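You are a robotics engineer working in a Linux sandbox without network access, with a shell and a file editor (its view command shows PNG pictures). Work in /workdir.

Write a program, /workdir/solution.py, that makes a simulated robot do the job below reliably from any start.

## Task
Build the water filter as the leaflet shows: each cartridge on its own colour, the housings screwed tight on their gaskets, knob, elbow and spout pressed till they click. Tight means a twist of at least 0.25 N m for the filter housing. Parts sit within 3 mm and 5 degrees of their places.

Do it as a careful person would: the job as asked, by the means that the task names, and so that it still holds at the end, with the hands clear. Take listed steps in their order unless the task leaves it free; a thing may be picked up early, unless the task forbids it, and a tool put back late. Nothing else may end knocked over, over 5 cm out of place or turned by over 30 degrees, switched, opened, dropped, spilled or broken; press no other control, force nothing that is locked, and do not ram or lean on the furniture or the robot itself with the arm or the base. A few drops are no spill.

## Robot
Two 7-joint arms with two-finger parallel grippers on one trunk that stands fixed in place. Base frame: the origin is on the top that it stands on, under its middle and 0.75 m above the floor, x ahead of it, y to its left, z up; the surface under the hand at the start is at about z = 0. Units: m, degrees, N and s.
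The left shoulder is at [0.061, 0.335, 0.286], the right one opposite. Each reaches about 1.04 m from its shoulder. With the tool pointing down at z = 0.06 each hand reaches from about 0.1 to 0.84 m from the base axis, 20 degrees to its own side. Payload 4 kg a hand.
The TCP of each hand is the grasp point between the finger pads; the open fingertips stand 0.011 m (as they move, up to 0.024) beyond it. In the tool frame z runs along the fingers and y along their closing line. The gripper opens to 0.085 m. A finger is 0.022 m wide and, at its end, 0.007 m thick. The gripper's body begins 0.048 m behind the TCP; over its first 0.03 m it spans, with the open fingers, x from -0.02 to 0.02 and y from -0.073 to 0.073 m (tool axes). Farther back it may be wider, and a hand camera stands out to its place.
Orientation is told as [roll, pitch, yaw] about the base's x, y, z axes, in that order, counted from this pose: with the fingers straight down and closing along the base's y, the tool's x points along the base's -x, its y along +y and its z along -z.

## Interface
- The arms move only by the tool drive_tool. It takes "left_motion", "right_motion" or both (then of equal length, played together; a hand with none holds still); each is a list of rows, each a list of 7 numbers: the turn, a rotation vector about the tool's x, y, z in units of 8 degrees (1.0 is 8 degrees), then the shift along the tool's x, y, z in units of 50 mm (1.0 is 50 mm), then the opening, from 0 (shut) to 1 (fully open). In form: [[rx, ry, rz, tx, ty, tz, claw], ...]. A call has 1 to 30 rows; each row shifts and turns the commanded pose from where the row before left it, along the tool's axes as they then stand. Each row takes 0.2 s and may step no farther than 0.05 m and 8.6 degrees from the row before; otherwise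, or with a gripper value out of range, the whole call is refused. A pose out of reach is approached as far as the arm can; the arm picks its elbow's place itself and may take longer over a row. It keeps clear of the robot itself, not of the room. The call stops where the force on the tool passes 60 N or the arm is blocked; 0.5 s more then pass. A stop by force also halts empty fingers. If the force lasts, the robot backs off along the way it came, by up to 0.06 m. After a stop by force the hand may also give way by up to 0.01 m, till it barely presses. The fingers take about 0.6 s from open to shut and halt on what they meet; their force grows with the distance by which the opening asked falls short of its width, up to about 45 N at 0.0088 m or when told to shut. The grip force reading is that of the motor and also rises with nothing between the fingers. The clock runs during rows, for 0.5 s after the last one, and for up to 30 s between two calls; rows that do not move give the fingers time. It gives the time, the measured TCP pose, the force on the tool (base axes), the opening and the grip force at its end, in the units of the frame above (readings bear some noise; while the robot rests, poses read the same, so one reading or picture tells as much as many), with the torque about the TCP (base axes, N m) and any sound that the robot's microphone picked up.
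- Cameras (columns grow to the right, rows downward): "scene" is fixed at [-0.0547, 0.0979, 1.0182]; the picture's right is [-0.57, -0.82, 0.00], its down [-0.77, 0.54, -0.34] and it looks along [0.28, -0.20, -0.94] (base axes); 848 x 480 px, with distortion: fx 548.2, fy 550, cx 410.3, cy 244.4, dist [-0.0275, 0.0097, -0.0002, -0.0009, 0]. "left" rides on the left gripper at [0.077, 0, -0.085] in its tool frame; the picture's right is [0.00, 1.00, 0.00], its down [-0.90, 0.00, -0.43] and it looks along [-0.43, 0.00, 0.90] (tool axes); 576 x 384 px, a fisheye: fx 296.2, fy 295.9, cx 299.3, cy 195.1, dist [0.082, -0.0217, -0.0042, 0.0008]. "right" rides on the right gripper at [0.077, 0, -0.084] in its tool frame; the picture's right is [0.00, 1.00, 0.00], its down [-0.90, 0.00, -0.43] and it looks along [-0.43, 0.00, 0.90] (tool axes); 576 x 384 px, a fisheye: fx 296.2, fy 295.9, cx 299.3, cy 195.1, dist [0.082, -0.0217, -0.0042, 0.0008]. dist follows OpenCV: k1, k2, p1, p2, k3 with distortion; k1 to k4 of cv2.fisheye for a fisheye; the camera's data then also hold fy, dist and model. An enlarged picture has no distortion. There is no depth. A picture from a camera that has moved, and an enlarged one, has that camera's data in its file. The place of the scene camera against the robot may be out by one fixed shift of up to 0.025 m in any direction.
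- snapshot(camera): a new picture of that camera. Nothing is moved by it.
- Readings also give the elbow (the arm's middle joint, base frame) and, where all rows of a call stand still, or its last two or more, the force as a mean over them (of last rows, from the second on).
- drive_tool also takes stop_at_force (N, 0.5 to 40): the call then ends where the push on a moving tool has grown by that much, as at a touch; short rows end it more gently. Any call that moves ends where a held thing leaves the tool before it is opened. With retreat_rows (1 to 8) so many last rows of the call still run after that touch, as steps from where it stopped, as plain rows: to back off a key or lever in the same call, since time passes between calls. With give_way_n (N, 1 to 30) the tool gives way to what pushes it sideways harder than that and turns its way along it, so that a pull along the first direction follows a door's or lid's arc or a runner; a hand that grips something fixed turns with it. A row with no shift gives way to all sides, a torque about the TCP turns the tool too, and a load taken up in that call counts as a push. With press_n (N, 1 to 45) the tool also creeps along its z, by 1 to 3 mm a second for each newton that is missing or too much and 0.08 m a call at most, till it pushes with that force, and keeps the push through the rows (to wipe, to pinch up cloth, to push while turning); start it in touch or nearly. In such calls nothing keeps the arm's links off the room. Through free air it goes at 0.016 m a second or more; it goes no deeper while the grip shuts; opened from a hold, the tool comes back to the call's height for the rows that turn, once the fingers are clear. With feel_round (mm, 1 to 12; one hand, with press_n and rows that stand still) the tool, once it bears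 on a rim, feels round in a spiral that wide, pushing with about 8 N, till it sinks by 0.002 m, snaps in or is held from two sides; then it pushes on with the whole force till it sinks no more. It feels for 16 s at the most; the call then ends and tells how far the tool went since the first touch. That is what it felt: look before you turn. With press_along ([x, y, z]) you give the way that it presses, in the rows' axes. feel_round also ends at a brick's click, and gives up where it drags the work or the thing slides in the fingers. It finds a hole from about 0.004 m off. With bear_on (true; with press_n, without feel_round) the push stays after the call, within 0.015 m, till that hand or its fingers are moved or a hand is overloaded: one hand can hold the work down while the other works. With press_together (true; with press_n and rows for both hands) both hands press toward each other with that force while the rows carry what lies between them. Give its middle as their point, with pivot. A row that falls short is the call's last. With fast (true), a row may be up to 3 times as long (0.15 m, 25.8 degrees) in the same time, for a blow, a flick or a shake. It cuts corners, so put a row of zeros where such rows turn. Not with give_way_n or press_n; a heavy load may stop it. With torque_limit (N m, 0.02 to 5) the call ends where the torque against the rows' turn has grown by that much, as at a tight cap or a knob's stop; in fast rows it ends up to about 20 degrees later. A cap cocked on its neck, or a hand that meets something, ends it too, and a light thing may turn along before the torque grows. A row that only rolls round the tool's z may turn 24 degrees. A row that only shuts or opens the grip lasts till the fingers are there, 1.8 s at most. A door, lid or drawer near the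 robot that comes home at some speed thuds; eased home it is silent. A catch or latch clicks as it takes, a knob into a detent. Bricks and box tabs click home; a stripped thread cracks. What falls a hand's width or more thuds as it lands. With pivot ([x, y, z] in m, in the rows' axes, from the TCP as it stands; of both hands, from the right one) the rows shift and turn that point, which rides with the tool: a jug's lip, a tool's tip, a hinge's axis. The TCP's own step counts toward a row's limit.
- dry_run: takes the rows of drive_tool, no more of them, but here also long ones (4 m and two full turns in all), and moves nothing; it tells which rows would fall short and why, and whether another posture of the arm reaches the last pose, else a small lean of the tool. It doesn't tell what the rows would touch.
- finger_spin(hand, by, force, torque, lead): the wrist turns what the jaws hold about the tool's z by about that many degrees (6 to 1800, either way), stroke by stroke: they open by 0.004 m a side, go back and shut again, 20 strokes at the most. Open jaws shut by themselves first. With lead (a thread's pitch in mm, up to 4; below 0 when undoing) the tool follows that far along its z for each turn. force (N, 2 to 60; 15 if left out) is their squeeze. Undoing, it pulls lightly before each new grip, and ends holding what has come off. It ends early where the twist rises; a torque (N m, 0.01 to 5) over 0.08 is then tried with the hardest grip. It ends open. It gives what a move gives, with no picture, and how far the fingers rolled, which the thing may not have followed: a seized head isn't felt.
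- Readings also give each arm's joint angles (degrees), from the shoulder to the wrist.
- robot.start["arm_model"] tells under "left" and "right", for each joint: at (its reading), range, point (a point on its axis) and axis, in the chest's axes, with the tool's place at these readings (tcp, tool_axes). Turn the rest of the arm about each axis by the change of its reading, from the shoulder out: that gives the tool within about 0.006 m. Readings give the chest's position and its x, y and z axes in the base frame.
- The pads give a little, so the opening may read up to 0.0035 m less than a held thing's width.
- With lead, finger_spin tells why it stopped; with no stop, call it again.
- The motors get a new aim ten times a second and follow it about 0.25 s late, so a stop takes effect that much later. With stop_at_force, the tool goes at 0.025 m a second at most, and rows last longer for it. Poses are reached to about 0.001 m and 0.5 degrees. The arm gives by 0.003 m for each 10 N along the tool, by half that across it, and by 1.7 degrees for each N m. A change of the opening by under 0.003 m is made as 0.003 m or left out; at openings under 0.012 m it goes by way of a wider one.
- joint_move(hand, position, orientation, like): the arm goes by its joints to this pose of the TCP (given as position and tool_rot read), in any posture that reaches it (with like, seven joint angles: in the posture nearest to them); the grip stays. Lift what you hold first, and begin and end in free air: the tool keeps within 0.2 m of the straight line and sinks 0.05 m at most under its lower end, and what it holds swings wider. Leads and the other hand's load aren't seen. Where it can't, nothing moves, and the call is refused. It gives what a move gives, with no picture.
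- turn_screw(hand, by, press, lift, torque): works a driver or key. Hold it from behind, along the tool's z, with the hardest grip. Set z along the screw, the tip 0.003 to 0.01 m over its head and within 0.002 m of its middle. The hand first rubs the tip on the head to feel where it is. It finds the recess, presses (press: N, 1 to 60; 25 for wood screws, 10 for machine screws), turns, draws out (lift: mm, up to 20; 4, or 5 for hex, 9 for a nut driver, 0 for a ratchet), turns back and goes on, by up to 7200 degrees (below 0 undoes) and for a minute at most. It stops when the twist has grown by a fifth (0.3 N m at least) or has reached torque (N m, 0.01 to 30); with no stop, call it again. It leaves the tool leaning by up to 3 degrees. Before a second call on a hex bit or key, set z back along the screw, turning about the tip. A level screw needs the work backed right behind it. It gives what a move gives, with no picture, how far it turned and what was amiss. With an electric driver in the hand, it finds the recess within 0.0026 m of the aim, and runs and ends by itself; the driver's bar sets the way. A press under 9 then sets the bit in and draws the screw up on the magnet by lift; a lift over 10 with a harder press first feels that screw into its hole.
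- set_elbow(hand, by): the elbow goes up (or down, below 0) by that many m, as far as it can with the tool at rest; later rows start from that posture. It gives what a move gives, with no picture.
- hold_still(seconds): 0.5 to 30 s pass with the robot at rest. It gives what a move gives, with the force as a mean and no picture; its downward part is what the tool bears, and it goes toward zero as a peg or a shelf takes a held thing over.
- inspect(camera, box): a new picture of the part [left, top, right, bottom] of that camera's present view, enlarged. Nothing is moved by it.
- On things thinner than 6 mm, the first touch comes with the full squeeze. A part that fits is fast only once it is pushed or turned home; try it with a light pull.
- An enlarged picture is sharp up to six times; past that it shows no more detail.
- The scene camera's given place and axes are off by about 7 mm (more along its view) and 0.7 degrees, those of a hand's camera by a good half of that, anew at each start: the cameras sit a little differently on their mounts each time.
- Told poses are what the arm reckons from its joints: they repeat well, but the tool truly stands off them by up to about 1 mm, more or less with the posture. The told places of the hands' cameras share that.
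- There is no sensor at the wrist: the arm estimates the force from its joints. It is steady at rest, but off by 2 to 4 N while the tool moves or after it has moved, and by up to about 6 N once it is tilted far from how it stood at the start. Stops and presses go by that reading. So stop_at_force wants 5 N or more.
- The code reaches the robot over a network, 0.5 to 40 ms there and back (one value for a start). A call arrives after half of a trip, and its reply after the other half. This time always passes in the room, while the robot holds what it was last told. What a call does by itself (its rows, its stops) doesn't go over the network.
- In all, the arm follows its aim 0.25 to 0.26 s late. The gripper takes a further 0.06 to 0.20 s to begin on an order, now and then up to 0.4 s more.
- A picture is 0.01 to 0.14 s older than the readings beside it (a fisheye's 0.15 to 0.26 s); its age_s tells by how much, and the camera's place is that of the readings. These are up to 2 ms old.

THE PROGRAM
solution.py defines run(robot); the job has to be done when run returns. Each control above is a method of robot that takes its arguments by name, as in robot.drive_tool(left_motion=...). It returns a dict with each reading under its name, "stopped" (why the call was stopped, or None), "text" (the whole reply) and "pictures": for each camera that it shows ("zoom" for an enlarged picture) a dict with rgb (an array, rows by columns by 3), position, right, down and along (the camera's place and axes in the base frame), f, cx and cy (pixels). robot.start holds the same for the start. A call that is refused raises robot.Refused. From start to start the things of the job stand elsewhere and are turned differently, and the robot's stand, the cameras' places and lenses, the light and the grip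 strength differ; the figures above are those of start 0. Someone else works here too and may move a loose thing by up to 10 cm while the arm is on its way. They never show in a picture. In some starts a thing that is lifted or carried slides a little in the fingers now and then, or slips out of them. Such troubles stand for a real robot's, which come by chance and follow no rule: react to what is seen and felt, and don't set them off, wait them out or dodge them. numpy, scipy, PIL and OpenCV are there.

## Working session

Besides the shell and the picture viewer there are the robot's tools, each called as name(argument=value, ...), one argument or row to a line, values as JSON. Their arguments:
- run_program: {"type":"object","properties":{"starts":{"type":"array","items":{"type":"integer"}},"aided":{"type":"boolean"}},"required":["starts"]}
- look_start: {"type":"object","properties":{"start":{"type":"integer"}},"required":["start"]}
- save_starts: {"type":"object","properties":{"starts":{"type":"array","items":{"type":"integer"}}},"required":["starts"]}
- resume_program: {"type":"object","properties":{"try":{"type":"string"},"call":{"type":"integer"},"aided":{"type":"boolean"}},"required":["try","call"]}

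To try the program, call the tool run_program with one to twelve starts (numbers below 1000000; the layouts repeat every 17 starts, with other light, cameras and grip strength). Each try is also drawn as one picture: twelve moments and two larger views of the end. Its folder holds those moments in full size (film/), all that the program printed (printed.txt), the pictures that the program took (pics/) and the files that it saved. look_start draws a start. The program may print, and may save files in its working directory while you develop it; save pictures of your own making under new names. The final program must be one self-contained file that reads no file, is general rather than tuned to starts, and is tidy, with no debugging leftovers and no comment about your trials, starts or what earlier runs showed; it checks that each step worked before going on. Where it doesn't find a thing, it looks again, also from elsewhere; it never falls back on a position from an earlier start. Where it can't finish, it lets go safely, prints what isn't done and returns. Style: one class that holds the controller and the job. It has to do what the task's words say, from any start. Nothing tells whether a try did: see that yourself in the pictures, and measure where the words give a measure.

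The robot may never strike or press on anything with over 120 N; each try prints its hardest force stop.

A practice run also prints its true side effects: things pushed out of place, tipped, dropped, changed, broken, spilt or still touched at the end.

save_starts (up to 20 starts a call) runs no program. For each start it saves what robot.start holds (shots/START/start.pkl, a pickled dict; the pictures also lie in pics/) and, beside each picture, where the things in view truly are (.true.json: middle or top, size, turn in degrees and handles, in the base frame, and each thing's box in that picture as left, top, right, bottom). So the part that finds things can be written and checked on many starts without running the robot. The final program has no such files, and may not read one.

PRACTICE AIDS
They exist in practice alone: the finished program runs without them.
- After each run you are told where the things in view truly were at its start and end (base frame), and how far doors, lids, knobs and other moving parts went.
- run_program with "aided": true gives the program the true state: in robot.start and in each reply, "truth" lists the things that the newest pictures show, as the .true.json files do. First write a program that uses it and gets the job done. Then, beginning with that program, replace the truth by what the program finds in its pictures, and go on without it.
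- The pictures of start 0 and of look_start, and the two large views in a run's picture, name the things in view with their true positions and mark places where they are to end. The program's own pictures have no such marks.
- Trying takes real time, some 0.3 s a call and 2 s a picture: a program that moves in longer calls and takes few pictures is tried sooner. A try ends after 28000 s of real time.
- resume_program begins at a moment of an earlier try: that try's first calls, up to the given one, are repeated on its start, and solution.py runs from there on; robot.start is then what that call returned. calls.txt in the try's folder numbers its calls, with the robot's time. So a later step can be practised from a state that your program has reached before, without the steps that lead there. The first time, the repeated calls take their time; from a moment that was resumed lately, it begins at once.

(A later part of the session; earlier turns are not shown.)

```bash
cd /workdir; cat src/c_parts.py src/d_space.py
```

```text
# ---------------------------------------------------------------- the parts and the gripper
# A part's frame has its origin under its foot and z along its axis. Nose and nozzle point along y.

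NECKS = [shift(x, -0.028) for x in (-0.088, 0.0, 0.088)]
INLET, STEM, OUTLET = shift(-0.110, 0.042), shift(0.044, 0.042), shift(0.110, 0.042)
TRAY_FLOOR, DECK, RIM = 0.004, 0.030, 0.046
THREAD_START, PITCH = 0.042, 0.003
STROKE, TIGHT = 120, 0.45  # degrees and N m, for screwing
FULL_OPENING, FINGER_ROOM = 0.085, 0.014


def lattice(low, high, step=0.003):
    axes = [np.linspace(a, b, 1 + int(np.ceil(abs(b - a) / step))) for a, b in zip(low, high)]
    return np.stack(np.meshgrid(*axes), -1).reshape(-1, 3)


def rod(radius, low, high, step=0.003):
    points = lattice((-radius, -radius, low), (radius, radius, high), step)
    points[:, :2] *= radius / np.maximum(norm(points[:, :2], axis=1, keepdims=True), radius)
    return points


def gripper_pieces(opening):
    """The hand as convex clouds of points, in the tool frame: four for each finger, then its body."""
    inner, tip = opening / 2, fingertip(opening)
    swing = np.degrees(np.arctan2(inner - 0.0049, tip + 0.0325))
    knuckle = apply(shift(y=0.0306, z=-0.083) @ turn(X, 41.2 - swing), (0, 0.0315, -0.0041))
    link = np.linspace(knuckle, (0, inner + 0.0257, tip - 0.051), 6)[:, None]
    finger = [lattice((-0.011, inner, tip - 0.005), (0.011, inner + 0.007, tip), 0.008),
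              lattice((-0.011, inner, tip - 0.038), (0.011, inner + 0.013, tip - 0.005), 0.012),
              lattice((-0.018, inner + 0.006, tip - 0.055), (0.018, inner + 0.026, tip - 0.042), 0.014),
              (link + lattice((-0.014, -0.007, 0), (0.014, 0.007, 0.005), 0.014)).reshape(-1, 3)]
    body = [lattice((-0.021, -0.045, -0.095), (0.021, 0.045, -0.049), 0.012),
            lattice((0.035, -0.018, -0.125), (0.103, 0.018, -0.08), 0.015),
            lattice((0.04, -0.05, -0.19), (0.095, 0.05, -0.135), 0.03),
            rod(0.04, -0.15, -0.08, 0.018), rod(0.05, -0.33, -0.15, 0.03)]
    return finger + [piece * [1, -1, 1] for piece in finger] + body


def grasps(width, lows, pitches, spins, offset=0.0, dip=None):
    """Styles of grasp, each a row of tool poses in a part's frame. The pads end at the height low.

    A round part may be put down in another spin than it was taken in; for others each spin is a style of its own.
    A dip makes them grasps for a fallen part: the pads then reach only so far past its axis.
    """
    styles = []
    for low, pitch, row in product(lows, pitches, [spins] if spins is ROUND else spins[:, None]):
        sin, cos = abs(np.sin(np.radians(pitch))), np.cos(np.radians(pitch))
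        back = np.sign(pitch) * (0.008 * sin + 0.011 * abs(cos) - dip) if dip else 0
        poses = (shift(y=offset, z=low + 0.008 * cos + 0.011 * sin) @ turn(Z, row) @ shift(x=back) @ turn(Y, pitch)
                 @ DOWN @ shift(z=0.008 - fingertip(width)))
        styles.append(Record(width=width, poses=poses, drawback=0.5 if dip else 0))
    return styles


def finger_wires():
    """The edges of the fully open finger pads that a hand's own camera sees."""
    lines = [((0.011, 0.049, -0.025), (0.011, 0.049, 0.006)), ((0.011, 0.0439, -0.025), (0.011, 0.0439, 0.006)),
             ((-0.011, 0.0425, -0.02), (-0.011, 0.0425, 0.006)), ((-0.006, 0.0425, 0.0111), (0.006, 0.0425, 0.0111)),
             ((0.011, 0.0444, -0.0264), (0.011, 0.0485, -0.0264)), ((0.0098, 0.044, 0.00926), (0.0098, 0.048, 0.00926))]
    pad = np.vstack([edge(a, b, X, X, 12) for a, b in lines])
    return [placed(np.diag([1, -1, 1, 1]), pad), pad]


def base_wires():
    necks = [placed(neck, ring(0.045, 0.0186, out=-1), ring(0.0462, 0.0233, count=12), ring(0.0488, 0.0051, count=8))
             for neck in NECKS]
    return np.vstack([*necks, rectangle(0.136, 0.061, 0.026, 1, 20, 0.004), rectangle(0.136, 0.061, 0.007, -1, 20, 0.004),
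                      placed(INLET, ring(0.046, 0.0119, count=16)), placed(STEM, ring(0.043, 0.0103, count=8)),
                      placed(OUTLET, ring(0.0485, 0.013, count=8), ring(0.0467, 0.0073, count=8))])


def elbow_wires():
    corner = edge((0.007, 0.007, 0.0204), (0.007, 0.007, 0.0364), X, Y, 6, 0.002)
    nose = placed(shift(z=0.0292) @ turn(X, -90), tube((0, 0, 0.010), (0, 0, 0.021), 0.0074, 6),
                  ring(0.0215, 0.0074, count=16), ring(0.0256, 0.005, count=12))
    return np.vstack([nose, *(placed(turn(Z, 90 * k), corner) for k in range(4)),
                      rectangle(0.007, 0.007, 0.0364, 1, 6, 0.002), rectangle(0.007, 0.007, 0.0204, -1, 6, 0.002)])


def spout_wires():
    bends = apply(shift(y=0.025, z=0.110) @ turn(X, np.arange(0, -181, -30)), (0, -0.025, 0))
    return np.vstack([tube((0, 0, 0.022), (0, 0, 0.047), 0.0095, 6), ring(0.0485, 0.0095, count=16),
                      tube((0, 0, 0.052), bends[0], 0.0044, 12),
                      *(tube(a, b, 0.0044, 3) for a, b in zip(bends, bends[1:]))])


def housing_wires():
    return np.vstack([ring(0, 0.029, up=-1), ring(0, 0.0245, -1, 0), ring(0.016, 0.029, up=0, count=12),
                      ring(0.016, 0.0264, up=0, count=12), tube((0, 0, 0.018), (0, 0, 0.072), 0.028, 10),
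                      ring(0.0927, 0.0282, up=0), ring(0.097, 0.0282), ring(0.1, 0.0252, out=0)])


def lying(height, *turns):
    return [shift(z=height) @ turn(axis, angle) for axis, angle in turns]


def part(name, wires, pieces, rests, styles=(), **traits):
    """A kind of part.

    The first usual of its rests are how it is laid out; if it is propped, the first one needs a holder or rack.
    It is searched for on a grid of this step, is taken for found above the score sure, and upright it may stray
    by play in height and tilt. The open fingers leave room, the shut ones are asked to squeeze. Hover, mouth and
    home are heights of its foot over its seat: where it is lined up, where it enters and where it ends.
    """
    points = np.vstack(pieces)
    in_hand = [apply(inv(style.poses[0]), points) for style in styles]
    styles = [style for style, held in zip(styles, in_hand) if held[abs(held[:, 0]) < 0.024, 2].min() > -0.045]
    poses, widths, drawbacks = (np.array([getattr(style, key) for style in styles])
                                for key in ("poses", "width", "drawback"))
    defaults = dict(count=1, round=True, stem=[], contrasts=[], usual=1, propped=False, step=0.004,
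                    play=(0.002, 0.5, 0.5), room=FINGER_ROOM, squeeze=0, hover=0.08, mouth=RIM, home=DECK, snaps=False)
    return Record(name=name, wires=wires, pieces=pieces, rests=rests, grasps=poses, widths=widths, drawbacks=drawbacks,
                  top=points[:, 2].max(), radius=norm(points - (points.min(0) + points.max(0)) / 2, axis=1).max(),
                  **{**defaults, **traits})


ROUND, ACROSS, ALONG = np.arange(0, 360, 10), np.array([90, 270]), np.array([0, 180])
SLANTS = np.array([pitch for pitch in range(-144, 145, 6) if abs(pitch) > 20])
UPRIGHT = shift()
LIGHT, DARK, RED, BLUE = (0.3, 0.4, 0.3), (-0.3, -0.4, -0.3), (1, -1, 0), (-1, 0, 1)
FINGERS = finger_wires()
BASE = part(
    "base", base_wires(), rests=[UPRIGHT], round=False, step=0.008, sure=0.4, play=(0.001, 0.15, 0.15),
    contrasts=[contrast(DARK, 0.4, *((placed(neck, ring(0.04, 0.009, count=2)), placed(neck, ring(DECK, 0.04, count=2)))
                                     for neck in NECKS)),
               contrast(BLUE, 0.3, [placed(INLET, ring(RIM, r, count=4)) for r in (0.0095, 0.022)])],
    pieces=[lattice((-0.14, -0.065, 0), (0.14, 0.065, DECK)), apply(STEM, rod(0.0105, DECK, 0.056)),
            *(apply(neck, rod(0.024, DECK, 0.05)) for neck in NECKS),
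            *(apply(neck @ turn(Z, way), lattice((0.01, -0.006, 0.042), (0.0225, 0.006, RIM), 0.02))
              for neck in NECKS for way in range(0, 360, 30)),
            *(apply(port, rod(0.0135, DECK, 0.05)) for port in (INLET, OUTLET))])
ELBOW = part(
    "elbow", elbow_wires(), stem=[tube((0, 0, 0.002), (0, 0, 0.011), 0.006, 5), ring(0, 0.006, up=-1, count=20)],
    rests=[UPRIGHT, *lying(0.009, (Y, 90), (Y, -90), (X, 90)), *lying(0.038, (Y, 180))], round=False, sure=0.33,
    contrasts=[contrast(BLUE, 0.3, [tube((0, -0.005, 0.029), (0, 0.019, 0.029), r, 2) for r in (0.003, 0.018)])],
    pieces=[rod(0.006, 0, 0.018), lattice((-0.009, -0.009, 0.018), (0.009, 0.026, 0.038))],
    styles=[*grasps(0.018, [0.021], np.arange(-54, 55, 3), ACROSS),
            *grasps(0.0346, [0.021], np.arange(-54, 55, 3), ALONG, offset=0.0083),
            *grasps(0.018, [0.019], SLANTS, ACROSS, dip=0.007),
            *grasps(0.0346, [0.018], SLANTS, ALONG, offset=0.0083, dip=0.008)],
    propped=True, play=(0.0002, 0.5, 0.5), hover=0.075, snaps=True)
KNOB = part(
    "knob", np.vstack([ring(0.0205, 0.0119, rounding=0.001), ring(0, 0.013, up=-1),
                       tube((0, 0, 0.002), (0, 0, 0.018), 0.013, 5)]),
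    rests=[UPRIGHT, *lying(0.013, (Y, 90))], sure=0.4,
    contrasts=[contrast(DARK, 0.3, [ring(0.011, r, 0, 0, 6) for r in (0.007, 0.024)])],
    pieces=[rod(0.013, 0, 0.022)],
    styles=[*grasps(0.026, [0.008], np.arange(-54, 55, 6), ROUND), *grasps(0.026, [0.001], SLANTS, ROUND, dip=0.007)],
    hover=0.085, mouth=0.056, home=0.042, snaps=True)
GASKET = part(
    "gasket", np.vstack([ring(0.0015 + up * 0.0013, 0.0264 + out * 0.0019, up, out, 36, 0.0002)
                         for up in (1, -1) for out in (1, -1)]),
    count=3, rests=[shift(z=0.008), UPRIGHT], propped=True, sure=0.3, play=(0.002, 5, 5),
    contrasts=[contrast(RED, 0.25, [ring(0.002, r, 0, 0, 8) for r in (0.0264, 0.035)])],
    pieces=[rod(0.0285, 0, 0.003)], room=0.0065, squeeze=0.0035,
    styles=[Record(width=0.0065, poses=turn(Z, ROUND) @ shift(y=0.0252, z=0.0246) @ DOWN, drawback=0)])
CARTRIDGE = part(
    "cartridge", np.vstack([ring(0.085, 0.0181), ring(0.085, 0.0066, out=0, count=12), ring(0.077, 0.0181, up=0),
                            ring(0, 0.0181, up=-1), ring(0.0075, 0.0181, up=0, count=12),
                            tube((0, 0, 0.008), (0, 0, 0.077), 0.0178)]),
    count=3, rests=[UPRIGHT, *lying(0.0175, (Y, 90))], sure=0.45,
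    pieces=[rod(0.0175, 0, 0.05), rod(0.0175, 0.05, 0.085)],
    styles=[*grasps(0.035, [0.052], np.arange(-56, 57, 8), ROUND), *grasps(0.035, [0.048], SLANTS, ROUND, dip=0.005)],
    mouth=0.049)
HOUSING = part(
    "housing", housing_wires(), count=3, rests=[UPRIGHT, *lying(0.028, (Y, 90))], usual=2, step=0.005, sure=0.3,
    contrasts=[contrast(LIGHT, 0.2, [ring(0.1, r, out=0, count=8) for r in (0.019, 0.036)], leans=(0, 45)),
               contrast(LIGHT, 0.2, [ring(z, 0.028, 0, count=9) for z in (0.009, 0.03)], leans=(45, 180)),
               contrast(BLUE, 0.1, [tube((0, 0, 0.015), (0, 0, 0.07), r, 3) for r in (0.017, 0.038)], leans=(45, 180))],
    pieces=[rod(0.029, 0, 0.06), rod(0.0285, 0.06, 0.1)],
    styles=[*grasps(0.0553, [0.07, 0.052, 0.03], np.arange(-136, 137, 8), ROUND)], hover=0.135, home=0.033)
SPOUT = part(
    "spout", spout_wires(), stem=[tube((0, 0, 0.001), (0, 0, 0.007), 0.0068, 3), ring(0, 0.0068, up=-1, count=16)],
    rests=[turn(X, -3), *lying(0.011, (Y, 92), (Y, -92))], round=False, step=0.005, sure=0.28,
    pieces=[rod(0.0095, 0, 0.049), rod(0.0045, 0.049, 0.11),
            lattice((-0.0045, -0.0045, 0.11), (0.0045, 0.0545, 0.14))],
    styles=[*grasps(0.009, [0.072], np.arange(-48, 49, 3), ACROSS, offset=0.004),
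            *grasps(0.009, [0.056, 0.07], SLANTS[abs(SLANTS) > 35], ALONG, dip=0.0055)],
    propped=True, play=(0.0005, 2, 2), mouth=0.049, snaps=True)
PARTS = (HOUSING, GASKET, CARTRIDGE, KNOB, ELBOW, SPOUT)
HOLDER = rod(0.013, 0, 0.017)
COLUMN = Record(pieces=[rod(0.052, z, z + 0.04, 0.004) for z in np.arange(0, 0.35, 0.04)])


def body(kind, pose):
    return apply(pose, np.vstack(kind.pieces))


def middle(kind, pose):
    corners = np.vstack([(piece.min(0), piece.max(0)) for piece in kind.pieces])
    return apply(pose, (corners.min(0) + corners.max(0)) / 2)


def lifts(kind):
    """A part's poses in its socket, from all the way in to just outside."""
    return shift(z=np.arange(kind.home, kind.mouth + 0.004, 0.002))


def clashes(kind, pose, things):
    """Whether the part would reach well into one of the things."""
    core = apply(pose, np.vstack([(piece[::7] + piece.mean(0)) / 2 for piece in kind.pieces]))
    for thing in things:
        apart = norm(middle(thing.kind, thing.pose) - middle(kind, pose))
        if apart < 0.25 and cKDTree(core).query(body(thing.kind, thing.pose))[0].min() < 0.003:
            if kind is not GASKET or thing.kind is not BASE:
                return True
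        if apart < 0.015 and thing.kind is kind:
            return True
    return False


def rest_poses(kind, rests, places, step):
    """The part in each of these ways of resting, with its middle over each place and turned all ways."""
    poses = []
    for rest in rests:
        centred = shift(*-middle(kind, rest)[:2]) @ rest
        size = norm(apply(centred, kind.wires[:, :3])[:, :2], axis=1).max()
        count = 1 if kind.round and lean(rest) % 180 == 0 else 8 + int(4.5 * size / step)
        poses.append(shift(*places.T)[:, None] @ (turn(Z, np.arange(count) * 360 / count) @ centred))
    return np.concatenate([batch.reshape(-1, 4, 4) for batch in poses])


def new_thing(kind, pose):
    """A thing on the table. Its grip is its pose in the hand that holds it, its seat its pose on the base."""
    return Record(kind=kind, pose=pose, origin=pose, hand=None, width=None, grip=None, seat=None, colour=None,
                  fast=False, misses=0)


# ---------------------------------------------------------------- the work space

CELL, GRID_CORNER, GRID_SIZE = 0.002, np.array([-0.5, -1.1]), (700, 900)
MARGINS, PENALTIES = (0.003, 0.006, 0.012, 0.03), (np.inf, 3, 1, 0.2)
TRAY_RIM = 0.012
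RESTS = {"left": shift(0.46, 0.42, 0.42) @ turn(Z, 190) @ DOWN, "right": shift(0.0, -0.63, 0.38) @ turn(Z, 80) @ DOWN}
STATIONS = np.array([(0.30, -0.40, 0), (0.24, -0.58, 0), (0.28, 0.17, 0), (0.08, -0.58, 0), (0.34, -0.14, 0),
                     (0.45, -0.5, 0), (0.2, 0.0, 0), (0.36, 0.4, 0), (0.45, 0.1, 0), (0.28, -0.74, 0)])


def cells(points):
    index = np.clip((points[..., :2] - GRID_CORNER) / CELL + 0.5, 0, np.subtract(GRID_SIZE, 1)).astype(int)
    return index[..., 0], index[..., 1]


def surroundings(front, middle_y):
    """A height map of what is kept off: the camera pole, the wall, and the leaflet that leans back from x = front."""
    x, y = np.indices(GRID_SIZE) * CELL + GRID_CORNER[:, None, None]
    heights = np.where((x > front) & (abs(y - middle_y) < 0.31), 1.4 * (x - front), -1)
    heights[(x > 0.67) | (np.hypot(x, y) < 0.075)] = 1
    return heights.astype(np.float32)


def hand_cloud(width):
    """Points all over a hand, with its fingers both on a thing of this width and off it."""
    return np.vstack(gripper_pieces(min(width + FINGER_ROOM, FULL_OPENING)) + gripper_pieces(width)[:8])


def nearer_hand(place):
    return "left" if place[1] > -0.25 else "right"
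```

```bash
cd /workdir; sed -n 1,400p src/e_job.py
```

```text
STEPS = [(ELBOW, INLET), (KNOB, STEM), *((kind, neck) for kind in (GASKET, CARTRIDGE) for neck in NECKS),
         *((HOUSING, NECKS[index]) for index in (1, 0, 2)), (SPOUT, OUTLET)]


class FilterBuilder:
    """The controller and the job. A step that goes wrong raises RuntimeError and is tried afresh."""

    def __init__(self, robot):
        self.robot, self.state = robot, dict(robot.start)
        chest = frame(self.state["chest position"], np.array(self.state["chest axes"]).T)
        self.arms = {hand: arm_layout(self.state["arm_model"][hand], chest) for hand in HANDS}
        self.lenses = {hand: self.state["pictures"][hand] for hand in HANDS}
        self.mounts = {hand: inv(self.tool(hand)) @ camera_pose(self.lenses[hand]) for hand in HANDS}
        self.openings = dict.fromkeys(HANDS, FULL_OPENING)
        self.things = [new_thing(COLUMN, shift(*arm.shoulder[:2])) for arm in self.arms.values()]
        self.ground = surroundings(0.38, -0.15)
        self.base, self.load, self.neck_colours = None, None, None
        self.steps, self.lost, self.failed_poses = list(STEPS), [], []
        self.troubles = RuntimeError, robot.Refused
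        self.sounds = ""

    # ------------------------------------------------------------ moving

    def call(self, control, **arguments):
        self.state.update(getattr(self.robot, control)(**arguments))
        self.sounds += "".join(line for line in self.state["text"].splitlines() if line.startswith("heard"))
        if self.load:
            thing = self.load
            thing.pose = self.tool(thing.hand) @ thing.grip
            if not self.holds(thing.hand, thing.width):
                self.forget(thing)
                self.release()
                raise RuntimeError("it slipped out of the fingers")

    def tool(self, hand):
        axes = Rotation.from_euler("xyz", self.state[hand + "_tool_rot"], degrees=True).as_matrix()
        return frame(self.state[hand + "_position"], axes) @ DOWN

    def rows(self, hand, rows, **options):
        """Plays rows of six numbers at the present opening, and tells why they were stopped, if they were."""
        motion = [[*map(float, row), self.openings[hand] / FULL_OPENING] for row in rows]
        self.call("drive_tool", **{hand + "_motion": motion}, **options)
        return self.state["stopped"]

    def drive(self, hand, goal, step=0.025, **options):
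        """Moves the tool on a straight line."""
        start = self.tool(hand)
        spin, way = rotation_between(start, goal), goal[:3, 3] - start[:3, 3]
        count = int(np.clip(np.ceil(max(norm(way) / step, norm(spin) / 6)), 1, 30))
        axes = (start @ turn(spin / count, np.arange(count)))[:, :3, :3]
        return self.rows(hand, [[*spin / count / 8, *way @ now / count / 0.05] for now in axes], **options)

    def settle(self, hand, goal, within=0.0007):
        """Goes to a pose that is near and free, and corrects what the arm falls short."""
        for _ in range(3):
            tool = self.tool(hand)
            if distance(tool, goal) < within and norm(rotation_between(tool, goal)) < 800 * within:
                return
            if self.drive(hand, goal):
                raise RuntimeError(self.state["stopped"])
        if distance(self.tool(hand), goal) > within + 0.002:
            self.failed_poses.append(goal)
            raise RuntimeError(f"the {hand} hand falls short")

    def lower(self, hand, goal):
        """Goes down between things, ready to stop at a touch."""
        for _ in range(2):
            if not self.drive(hand, goal, step=0.005, stop_at_force=8):
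                return
        if distance(self.tool(hand), goal) > 0.002:
            self.failed_poses.append(goal)
            raise RuntimeError(f"the {hand} hand met something")

    def rise(self, hand, height):
        self.drive(hand, shift(z=height) @ self.tool(hand), step=0.012)

    def set_fingers(self, hand, opening):
        if opening != self.openings[hand]:
            self.openings[hand] = opening
            self.rows(hand, np.zeros((3, 6)))

    def cross(self, hand, goal):
        """Goes up as far as needed, across by the joints, and down to the goal."""
        arm, start = self.arms[hand], self.tool(hand)
        cloud = hand_cloud(self.state[hand + "_gripper_width"])
        if self.load and self.load.hand == hand:
            cloud = np.vstack([cloud, body(self.load.kind, self.load.grip)[::11]])

        def free(route, heights):
            points = apply(arm_forward(arm, np.linspace(route[:-1], route[1:], 60))[2], cloud)
            return (points[..., 2] > np.maximum(heights[cells(points)], TRAY_RIM + MARGINS[-1])).all()

        swivels = posture(arm, np.array([start, goal]))[1]
        ways = sorted(product(np.arange(0.06, 0.52, 0.02), (0, 0.45, 0.3)), key=lambda way: way[0] + 0.13 * (way[1] > 0))
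        for heights, (level, reach) in product(self.relief(self.load)[:0:-1], ways):
            (first, last), room = arm_inverse(arm, raised(np.array([start, goal]), level), swivels)
            route = [first, tuck(arm, (first + last) / 2, reach, level), last] if reach else [first, last]
            if room[1] > -5 and (room[0] > -10 or level < start[2, 3]) and free(route, heights):
                self.settle(hand, raised(start, level), 0.01)
                route[0] = np.array(self.state[hand + "_joint angles"])
                if free(route, heights):
                    break
        else:
            self.failed_poses.append(goal)
            raise RuntimeError(f"there is no free way for the {hand} hand")
        for first, last in zip(route, route[1:]):
            self.swing(hand, first, last)
        self.settle(hand, goal, 0.005)

    def swing(self, hand, first, last):
        """Goes from one posture to another; by halves, if the move is far, strays from its line or is refused."""
        poses = arm_forward(self.arms[hand], np.linspace(first, last, 30))[2]
        path, span = poses[:, :3, 3], abs(last - first).max()
        bow, sag = abs(path - np.linspace(path[0], path[-1], 30)).max(), path[[0, -1], 2].min() - path[:, 2].min()
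        if bow < 0.12 and sag < 0.03 and span < 120:
            angles = Rotation.from_matrix((poses[-1] @ DOWN)[:3, :3]).as_euler("xyz", degrees=True)
            with suppress(self.robot.Refused if span > 15 else ()):
                self.call("joint_move", hand=hand, position=path[-1].tolist(), orientation=angles.tolist(),
                          like=last.tolist())
                if self.state["stopped"]:
                    raise RuntimeError(self.state["stopped"])
                return
        self.swing(hand, first, (first + last) / 2)
        self.swing(hand, (first + last) / 2, last)

    def park(self, hand):
        if distance(self.tool(hand), RESTS[hand]) > 0.02:
            self.cross(hand, RESTS[hand])

    def travel(self, hand, goal):
        self.park(HANDS[hand == "left"])
        self.cross(hand, goal)

    # ------------------------------------------------------------ planning

    def relief(self, handled=None, at=None):
        """Height maps of all but the handled thing, grown by each margin. The base's socket at a pose is left out."""
        heights = self.ground.copy()
        for thing in self.things:
            if thing is not handled:
                points = body(thing.kind, thing.pose)
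                if at is not None and (thing is self.base or thing.seat is not None):
                    points = points[norm(points[:, :2] - at[:2, 3], axis=1) > 0.026]
                np.maximum.at(heights, cells(points), points[:, 2])
        discs = (cv2.getStructuringElement(cv2.MORPH_ELLIPSE, (2 * round(margin / CELL) + 1,) * 2) for margin in MARGINS)
        return [cv2.dilate(heights, disc) + margin for disc, margin in zip(discs, MARGINS)]

    def strain(self, hand, tools, width, relief):
        """What it costs to come down on these tool poses; infinite if they are out of reach or blocked."""
        shape, tools = tools.shape[:-2], tools.reshape(-1, 4, 4)
        other, tilt = HANDS[hand == "left"], 180 - lean(tools)
        arm_line = np.linspace(self.arms[hand].shoulder, tools[:, :3, 3], 12)
        apart = np.minimum(norm((arm_line - self.arms[other].shoulder)[..., :2], axis=-1).min(0) - 0.15,
                           norm((arm_line - RESTS[other][:3, 3])[..., :2], axis=-1).min(0) - 0.2)
        cost = np.maximum(1 - apart / 0.08, 0) + (tilt / 40) ** 2 + 4 * abs(tools[:, 2, 1])
        cost[(apart < 0) | (tilt > 80) | (abs(tools[:, 2, 1]) > 0.55)] = np.inf
        cost[np.isfinite(cost)] += posture(self.arms[hand], tools[np.isfinite(cost)])[0]
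        for failed in self.failed_poses:
            alike = (tools[:, :3, :3] * failed[:3, :3]).sum((1, 2)) > 2.9
            cost += 3 * (alike & (norm(tools[:, :2, 3] - failed[:2, 3], axis=1) < 0.02))
        usable = np.isfinite(cost)
        points = apply(tools[usable], hand_cloud(width))
        under, lowest = cells(points), points[..., 2].min(-1)
        for heights, penalty in zip(relief, PENALTIES):
            cost[usable] += np.where((points[..., 2] < heights[under]).any(-1), penalty, 0)
        cost[usable] += np.where(lowest < -0.0015, np.inf, 150 * np.maximum(TRAY_RIM + 0.001 - lowest, 0))
        return cost.reshape(shape)

    def cheapest(self, costs):
        """The hand and the other indices of the least cost."""
        if np.isinf(np.min(costs)):
            raise RuntimeError("neither hand can get at it")
        hand, *indices = np.unravel_index(np.argmin(costs), np.shape(costs))
        return HANDS[hand], *indices

    def grasp_costs(self, thing, pose):
        """The strain of a thing's grasps at this pose, by hand, style and spin."""
        kind, relief = thing.kind, self.relief(thing, pose)
        costs = np.zeros((2, *kind.grasps.shape[:2])) + kind.drawbacks[:, None]
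        for index, width in product(range(2), set(kind.widths)):
            styles = kind.widths == width
            costs[index, styles] += self.strain(HANDS[index], pose @ kind.grasps[styles], width, relief)
        if kind is GASKET:  # one that hangs on something is taken by its high side
            heights = (pose @ kind.grasps @ shift(z=fingertip(0)))[..., 2, 3]
            costs += 800 * np.maximum(heights.max() - heights - 0.002, 0)
        return costs

    def plan(self, thing, goal, spots=()):
        """The cheapest grasp that takes a thing to the goal, if given, and by way of one of the spots, if given."""
        kind, take, heights = thing.kind, self.grasp_costs(thing, thing.pose), self.relief(thing)[1]
        put = None if goal is None else self.grasp_costs(thing, goal).min(-1, keepdims=True)
        ways = [(take + (np.inf if goal is None else put), None)]
        for rest in kind.rests[kind.propped:]:
            bother = 1 if lean(rest) == 0 else 2.5 if lean(thing.pose) > 45 else 9
            if min(costs.min() for costs, _ in ways) > 5 + bother:
                for pose in rest_poses(kind, [rest], np.reshape(spots, (-1, 3)), np.inf):
                    if heights[cells(body(kind, pose))].max() < 0:
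                        there = self.grasp_costs(thing, pose).min(-1, keepdims=True)
                        onward = 0 if goal is None else (there + put).min()
                        ways.append((take + there + onward + bother, pose))
        costs, stop = min(ways, key=lambda way: way[0].min())
        hand, style, spin = np.unravel_index(costs.argmin(), costs.shape)
        return Record(cost=costs.min(), thing=thing, stop=stop, hand=HANDS[hand], width=kind.widths[style],
                      grasp=kind.grasps[style, spin])

    def choose(self, things, goal):
        """A plan for one of the things: straight to the goal, with a regrasp, or first moving a neighbour away."""
        plan = min((self.plan(thing, goal) for thing in things), key=lambda plan: plan.cost)
        if plan.cost > (8 if lean(plan.thing.pose) > 45 else 15):
            spots = self.bare_spots()
            plan = min((self.plan(thing, goal, spots) for thing in things), key=lambda plan: plan.cost)
            here = middle(plan.thing.kind, plan.thing.pose)
            for other in sorted(self.loose(*PARTS), key=lambda other: norm(middle(other.kind, other.pose) - here))[1:]:
                if np.isinf(plan.cost) and norm(middle(other.kind, other.pose) - here) < 0.13:
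                    plan = self.plan(other, None, [spot for spot in spots if norm(spot - here) > 0.15])
        if np.isinf(plan.cost):
            raise RuntimeError("there is no way to bring it to its seat")
        return plan

    # ------------------------------------------------------------ looking

    def look(self, hand, centre, radius):
        """An enlarged picture of a ball round the centre, veiled by the hand's own fingers."""
        self.call("hold_still", seconds=0.5)
        tool, lens = self.tool(hand), self.lenses[hand]
        local = apply(inv(tool @ self.mounts[hand]), centre)
        angle = np.arccos(local[2] / norm(local))
        at = (lens["cx"], lens["cy"]) + lens["f"] * (angle + lens["dist"][0] * angle ** 3) * local[:2] / norm(local[:2])
        size = int(np.clip(2.1 * lens["f"] * radius / norm(local), 96, 340))
        corner = np.clip(at - size / 2, 0, np.array(lens["rgb"].shape[1::-1]) - size).astype(int)
        picture = self.robot.inspect(camera=hand, box=[*corner.tolist(), *(corner + size).tolist()])["pictures"]["zoom"]
        view = make_view(picture, tool @ self.mounts[hand])
        view.tool = tool
        hide_behind(view, tool, gripper_pieces(self.state[hand + "_gripper_width"]))
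        return view

    def veiled(self, view, subject=None):
        """The view, also veiled by all known things but its subject."""
        view = Record(**{**vars(view), "veil": view.veil.copy()})
        for thing in self.things:
            if thing is not subject:
                hide_behind(view, thing.pose, thing.kind.pieces)
        return view

    def overlook(self, hand, spot, bearing=0, away=0.44, subject=None):
        """Brings the hand's camera over a spot, turned by a bearing if it can be, and takes a picture."""
        aside = np.array([0, 25, -25, 50, -50, 90, -90])[:, None]
        tools = turn(Z, heading(spot - self.arms[hand].shoulder) + 180 + bearing + aside) @ turn(
            Y, np.array([11, 0, 25, -12, 40])) @ DOWN
        tools[..., :3, 3] = spot - apply(tools, self.mounts[hand][:3, 3] + away * np.array([-0.29, 0, 0.957]))
        cost = self.strain(hand, tools, FULL_OPENING, self.relief(self.load)) + abs(aside) / 25 + np.arange(5) / 4
        if not np.isfinite(cost.min()):
            return None
        self.travel(hand, tools.reshape(-1, 4, 4)[cost.argmin()])
        if not self.load:
            self.set_fingers(hand, FULL_OPENING)
        if subject:
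            return self.look(hand, middle(subject.kind, subject.pose), subject.kind.radius + 0.025)
        return self.look(hand, spot, 0.48 * away)

    def missing(self, kind):
        return kind.count - sum(thing.kind is kind for thing in self.things)

    def loose(self, *kinds):
        return [thing for kind in kinds for thing in self.things if thing.kind is kind and thing.seat is None]

    def bare_spots(self):
        """A few places where the pictures show nothing but table or tray."""
        spots, heights = [], self.relief()[-1]
        for station in STATIONS:
            view = self.overlook(nearer_hand(station), station)
            if view:
                places = lattice((0.14, -0.62, 0), (0.5, 0.3, 0), 0.01)
                room = sample(bare_room(view), pixels(view, places)[None])[0] * view.camera[2, 3] / view.f
                for place in places[np.argsort(-room)[:np.sum(room > 0.06)]]:
                    if heights[cells(place)] < 0 and all(norm(place - spot) > 0.1 for spot in spots):
                        spots.append(place)
            if len(spots) > 3:
                break
        return spots

    def sightings(self, views, kind, rests):
        """Where the newest view seems to show a part, resting in one of these ways or in its socket; the best first."""
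        places = lattice((-0.12, -0.9, TRAY_FLOOR), (0.66, 0.6, TRAY_FLOOR), kind.step)
        places = places[in_picture(views[-1], places) & (self.ground[cells(places)] < 0.06)]
        places[(abs(apply(inv(self.base.pose), places)[:, :2]) < (0.14, 0.065)).all(1), 2] = DECK
        places[:, 2] += self.base.pose[2, 3]
        shown = [self.veiled(view) for view in views]
        found = [entry for rest in rests for entry in search(shown, kind, rest_poses(kind, [rest], places, kind.step))
                 if not clashes(kind, entry[1], self.things)]
        if self.lost and kind is self.steps[0][0]:
            found += search(shown, kind, self.base.pose @ self.steps[0][1] @ lifts(kind))[:1]
        return [pose for score, pose in sorted(found, key=lambda entry: -entry[0]) if score > kind.sure]

    def note(self, kind, pose, view):
        thing = new_thing(kind, pose)
        thing.colour = colour_at(view, apply(pose, np.outer(np.linspace(0.01, 0.06, 9), Z)))
        self.things.append(thing)
        return thing

    def detect(self, views):
        """Notes the parts that show in the newest view as they are laid out."""
        for kind in PARTS:
            for rest in kind.rests[:kind.usual]:
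                for pose in self.sightings(views, kind, [rest]) if self.missing(kind) else ():
                    if self.missing(kind) and not clashes(kind, pose, self.loose(kind)):
                        self.note(kind, pose, views[-1])

    def recover(self, views, doubts):
        """Forgets the parts that are gone from their places in the newest view, and looks there for fallen ones.

        A place is passed over where a part was supposed, and not found, as many times as doubts.
        """
        for thing in self.loose(*PARTS):
            shown = [self.veiled(views[-1], thing)]
            in_sight = match(shown, thing.kind.wires, thing.pose, 0, lambda view, points: 1)[0] > 0.9
            if in_sight and likeness(shown, thing.kind, thing.pose) < 0.12:
                self.forget(thing)
        for kind in filter(self.missing, PARTS):
            for pose in self.sightings(views, kind, kind.rests)[:5]:
                errors = sum(thing.kind is kind and distance(thing.pose, pose) < 0.012 for thing in self.lost)
                if self.missing(kind) and errors < doubts and not clashes(kind, pose, self.loose(kind)):
                    self.locate(self.note(kind, pose, views[-1]), views[-1])

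    def locate(self, thing, view):
        """Measures a fallen thing from two sides, as it may lean on something."""
        kind, centre = thing.kind, middle(thing.kind, thing.pose)
        views = (self.overlook(nearer_hand(centre), centre + aside * Y, 0, 0.27, thing) for aside in (0.07, -0.07))
        views = [self.veiled(near, thing) for near in views if near] or [self.veiled(view, thing)]
        ray, tilts = view.camera[:3, 3] - centre, np.arange(-25, 26, 5)
        places = centre + np.outer(np.arange(-0.008, 0.025, 0.004), ray / ray[2])
        poses = shift(*places.T)[:, None, None] @ turn(X, tilts)[:, None] @ turn(Y, tilts) @ shift(*-centre) @ thing.pose
        score, pose = best_fit(views, outline(kind, thing.pose), [(thing.pose, (0.003, 0.003, 0.003, 2, 2, 5)),
                                                                  (poses, (0.003, 0.003, 0.003, 5, 5, 5))])
        if score and likeness(views, kind, pose) > 0.8 * kind.sure:
            thing.pose = pose
        else:
            self.forget(thing)

    def survey(self):
        """Looks for all missing parts, beginning where the last one was lost."""
        stations = STATIONS
        if self.lost:
            near = middle(self.lost[-1].kind, self.lost[-1].pose) * (1, 1, 0)
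            stations = [near, *STATIONS[np.argsort(norm(STATIONS - near, axis=1))]]
        for doubts, bearing in enumerate((0, 70, -70), 2):
            views = []
            for spot in stations:
                view = any(map(self.missing, PARTS)) and self.overlook(nearer_hand(spot), spot, bearing)
                if view:
                    views.append(view)
                    if self.lost or bearing:
                        self.recover(views, doubts)
                    else:
                        self.detect(views)
        if any(map(self.missing, PARTS)):
            raise RuntimeError("not found: " + ", ".join(kind.name for kind in PARTS if self.missing(kind)))

    def find_base(self, hand, near):
        """Looks for the base, with whatever is on it, and returns the view that shows it."""
        kind = self.base.kind if self.base else BASE
        for step in ((0, 0, 0), (0, -0.12, 0), (0, 0.14, 0), (0.08, 0, 0), (0, 0.3, 0)):
            view = self.overlook(hand, near + step)
            if view:
                if self.load and self.load.hand == hand:
                    hide_behind(view, self.load.pose, self.load.kind.pieces)
                places = (near + step) * (1, 1, 0) + lattice((-0.16, -0.16, 0), (0.16, 0.16, 0), kind.step)
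                for score, pose in search([view], kind, rest_poses(kind, kind.rests, places, kind.step))[:1]:
                    if score > kind.sure:
                        if not self.base:
                            self.base = new_thing(kind, pose)
                            self.things.append(self.base)
                        self.move_base(pose)
                        return view
        raise RuntimeError("the base isn't found")

    def move_base(self, pose):
        self.base.pose = pose
        for thing in self.things:
            if thing.seat is not None:
                thing.pose = pose @ thing.seat

    def calibrate(self, hand):
        """Finds how the hand's camera really sits, from its own fingers and from views all round the base."""
        self.set_fingers(hand, FULL_OPENING)
        sights = [(self.look(hand, apply(self.tool(hand), pad[:, :3].mean(0)), 0.026), pad) for pad in FINGERS]
        for view, _ in sights:
            view.veil[3:-3, 3:-3] = 9
        tools = self.tool(hand) @ shift(*lattice([-0.012] * 3, [0.012] * 3, 0.001).T)
        seen = tools[sum(match([view], pad[::2], tools, 0.0012) for view, pad in sights).argmax()]
        self.mounts[hand] = mount = inv(seen) @ self.tool(hand) @ self.mounts[hand]
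        views = [self.find_base(hand, self.base.pose[:3, 3] if self.base else np.array([0.34, -0.14, 0]))]
        self.ground = surroundings(body(BASE, self.base.pose)[:, 0].max() + 0.012, self.base.pose[1, 3])
        views += filter(None, (self.overlook(hand, middle(BASE, self.base.pose), way, 0.34) for way in (110, -110)))

        def place(unknowns):
            to_camera, base = inv(moved(mount, unknowns[:6])), moved(self.base.pose, unknowns[6:12])
            return 2 * [to_camera] + [to_camera @ inv(shift(*error) @ view.tool) @ base
```

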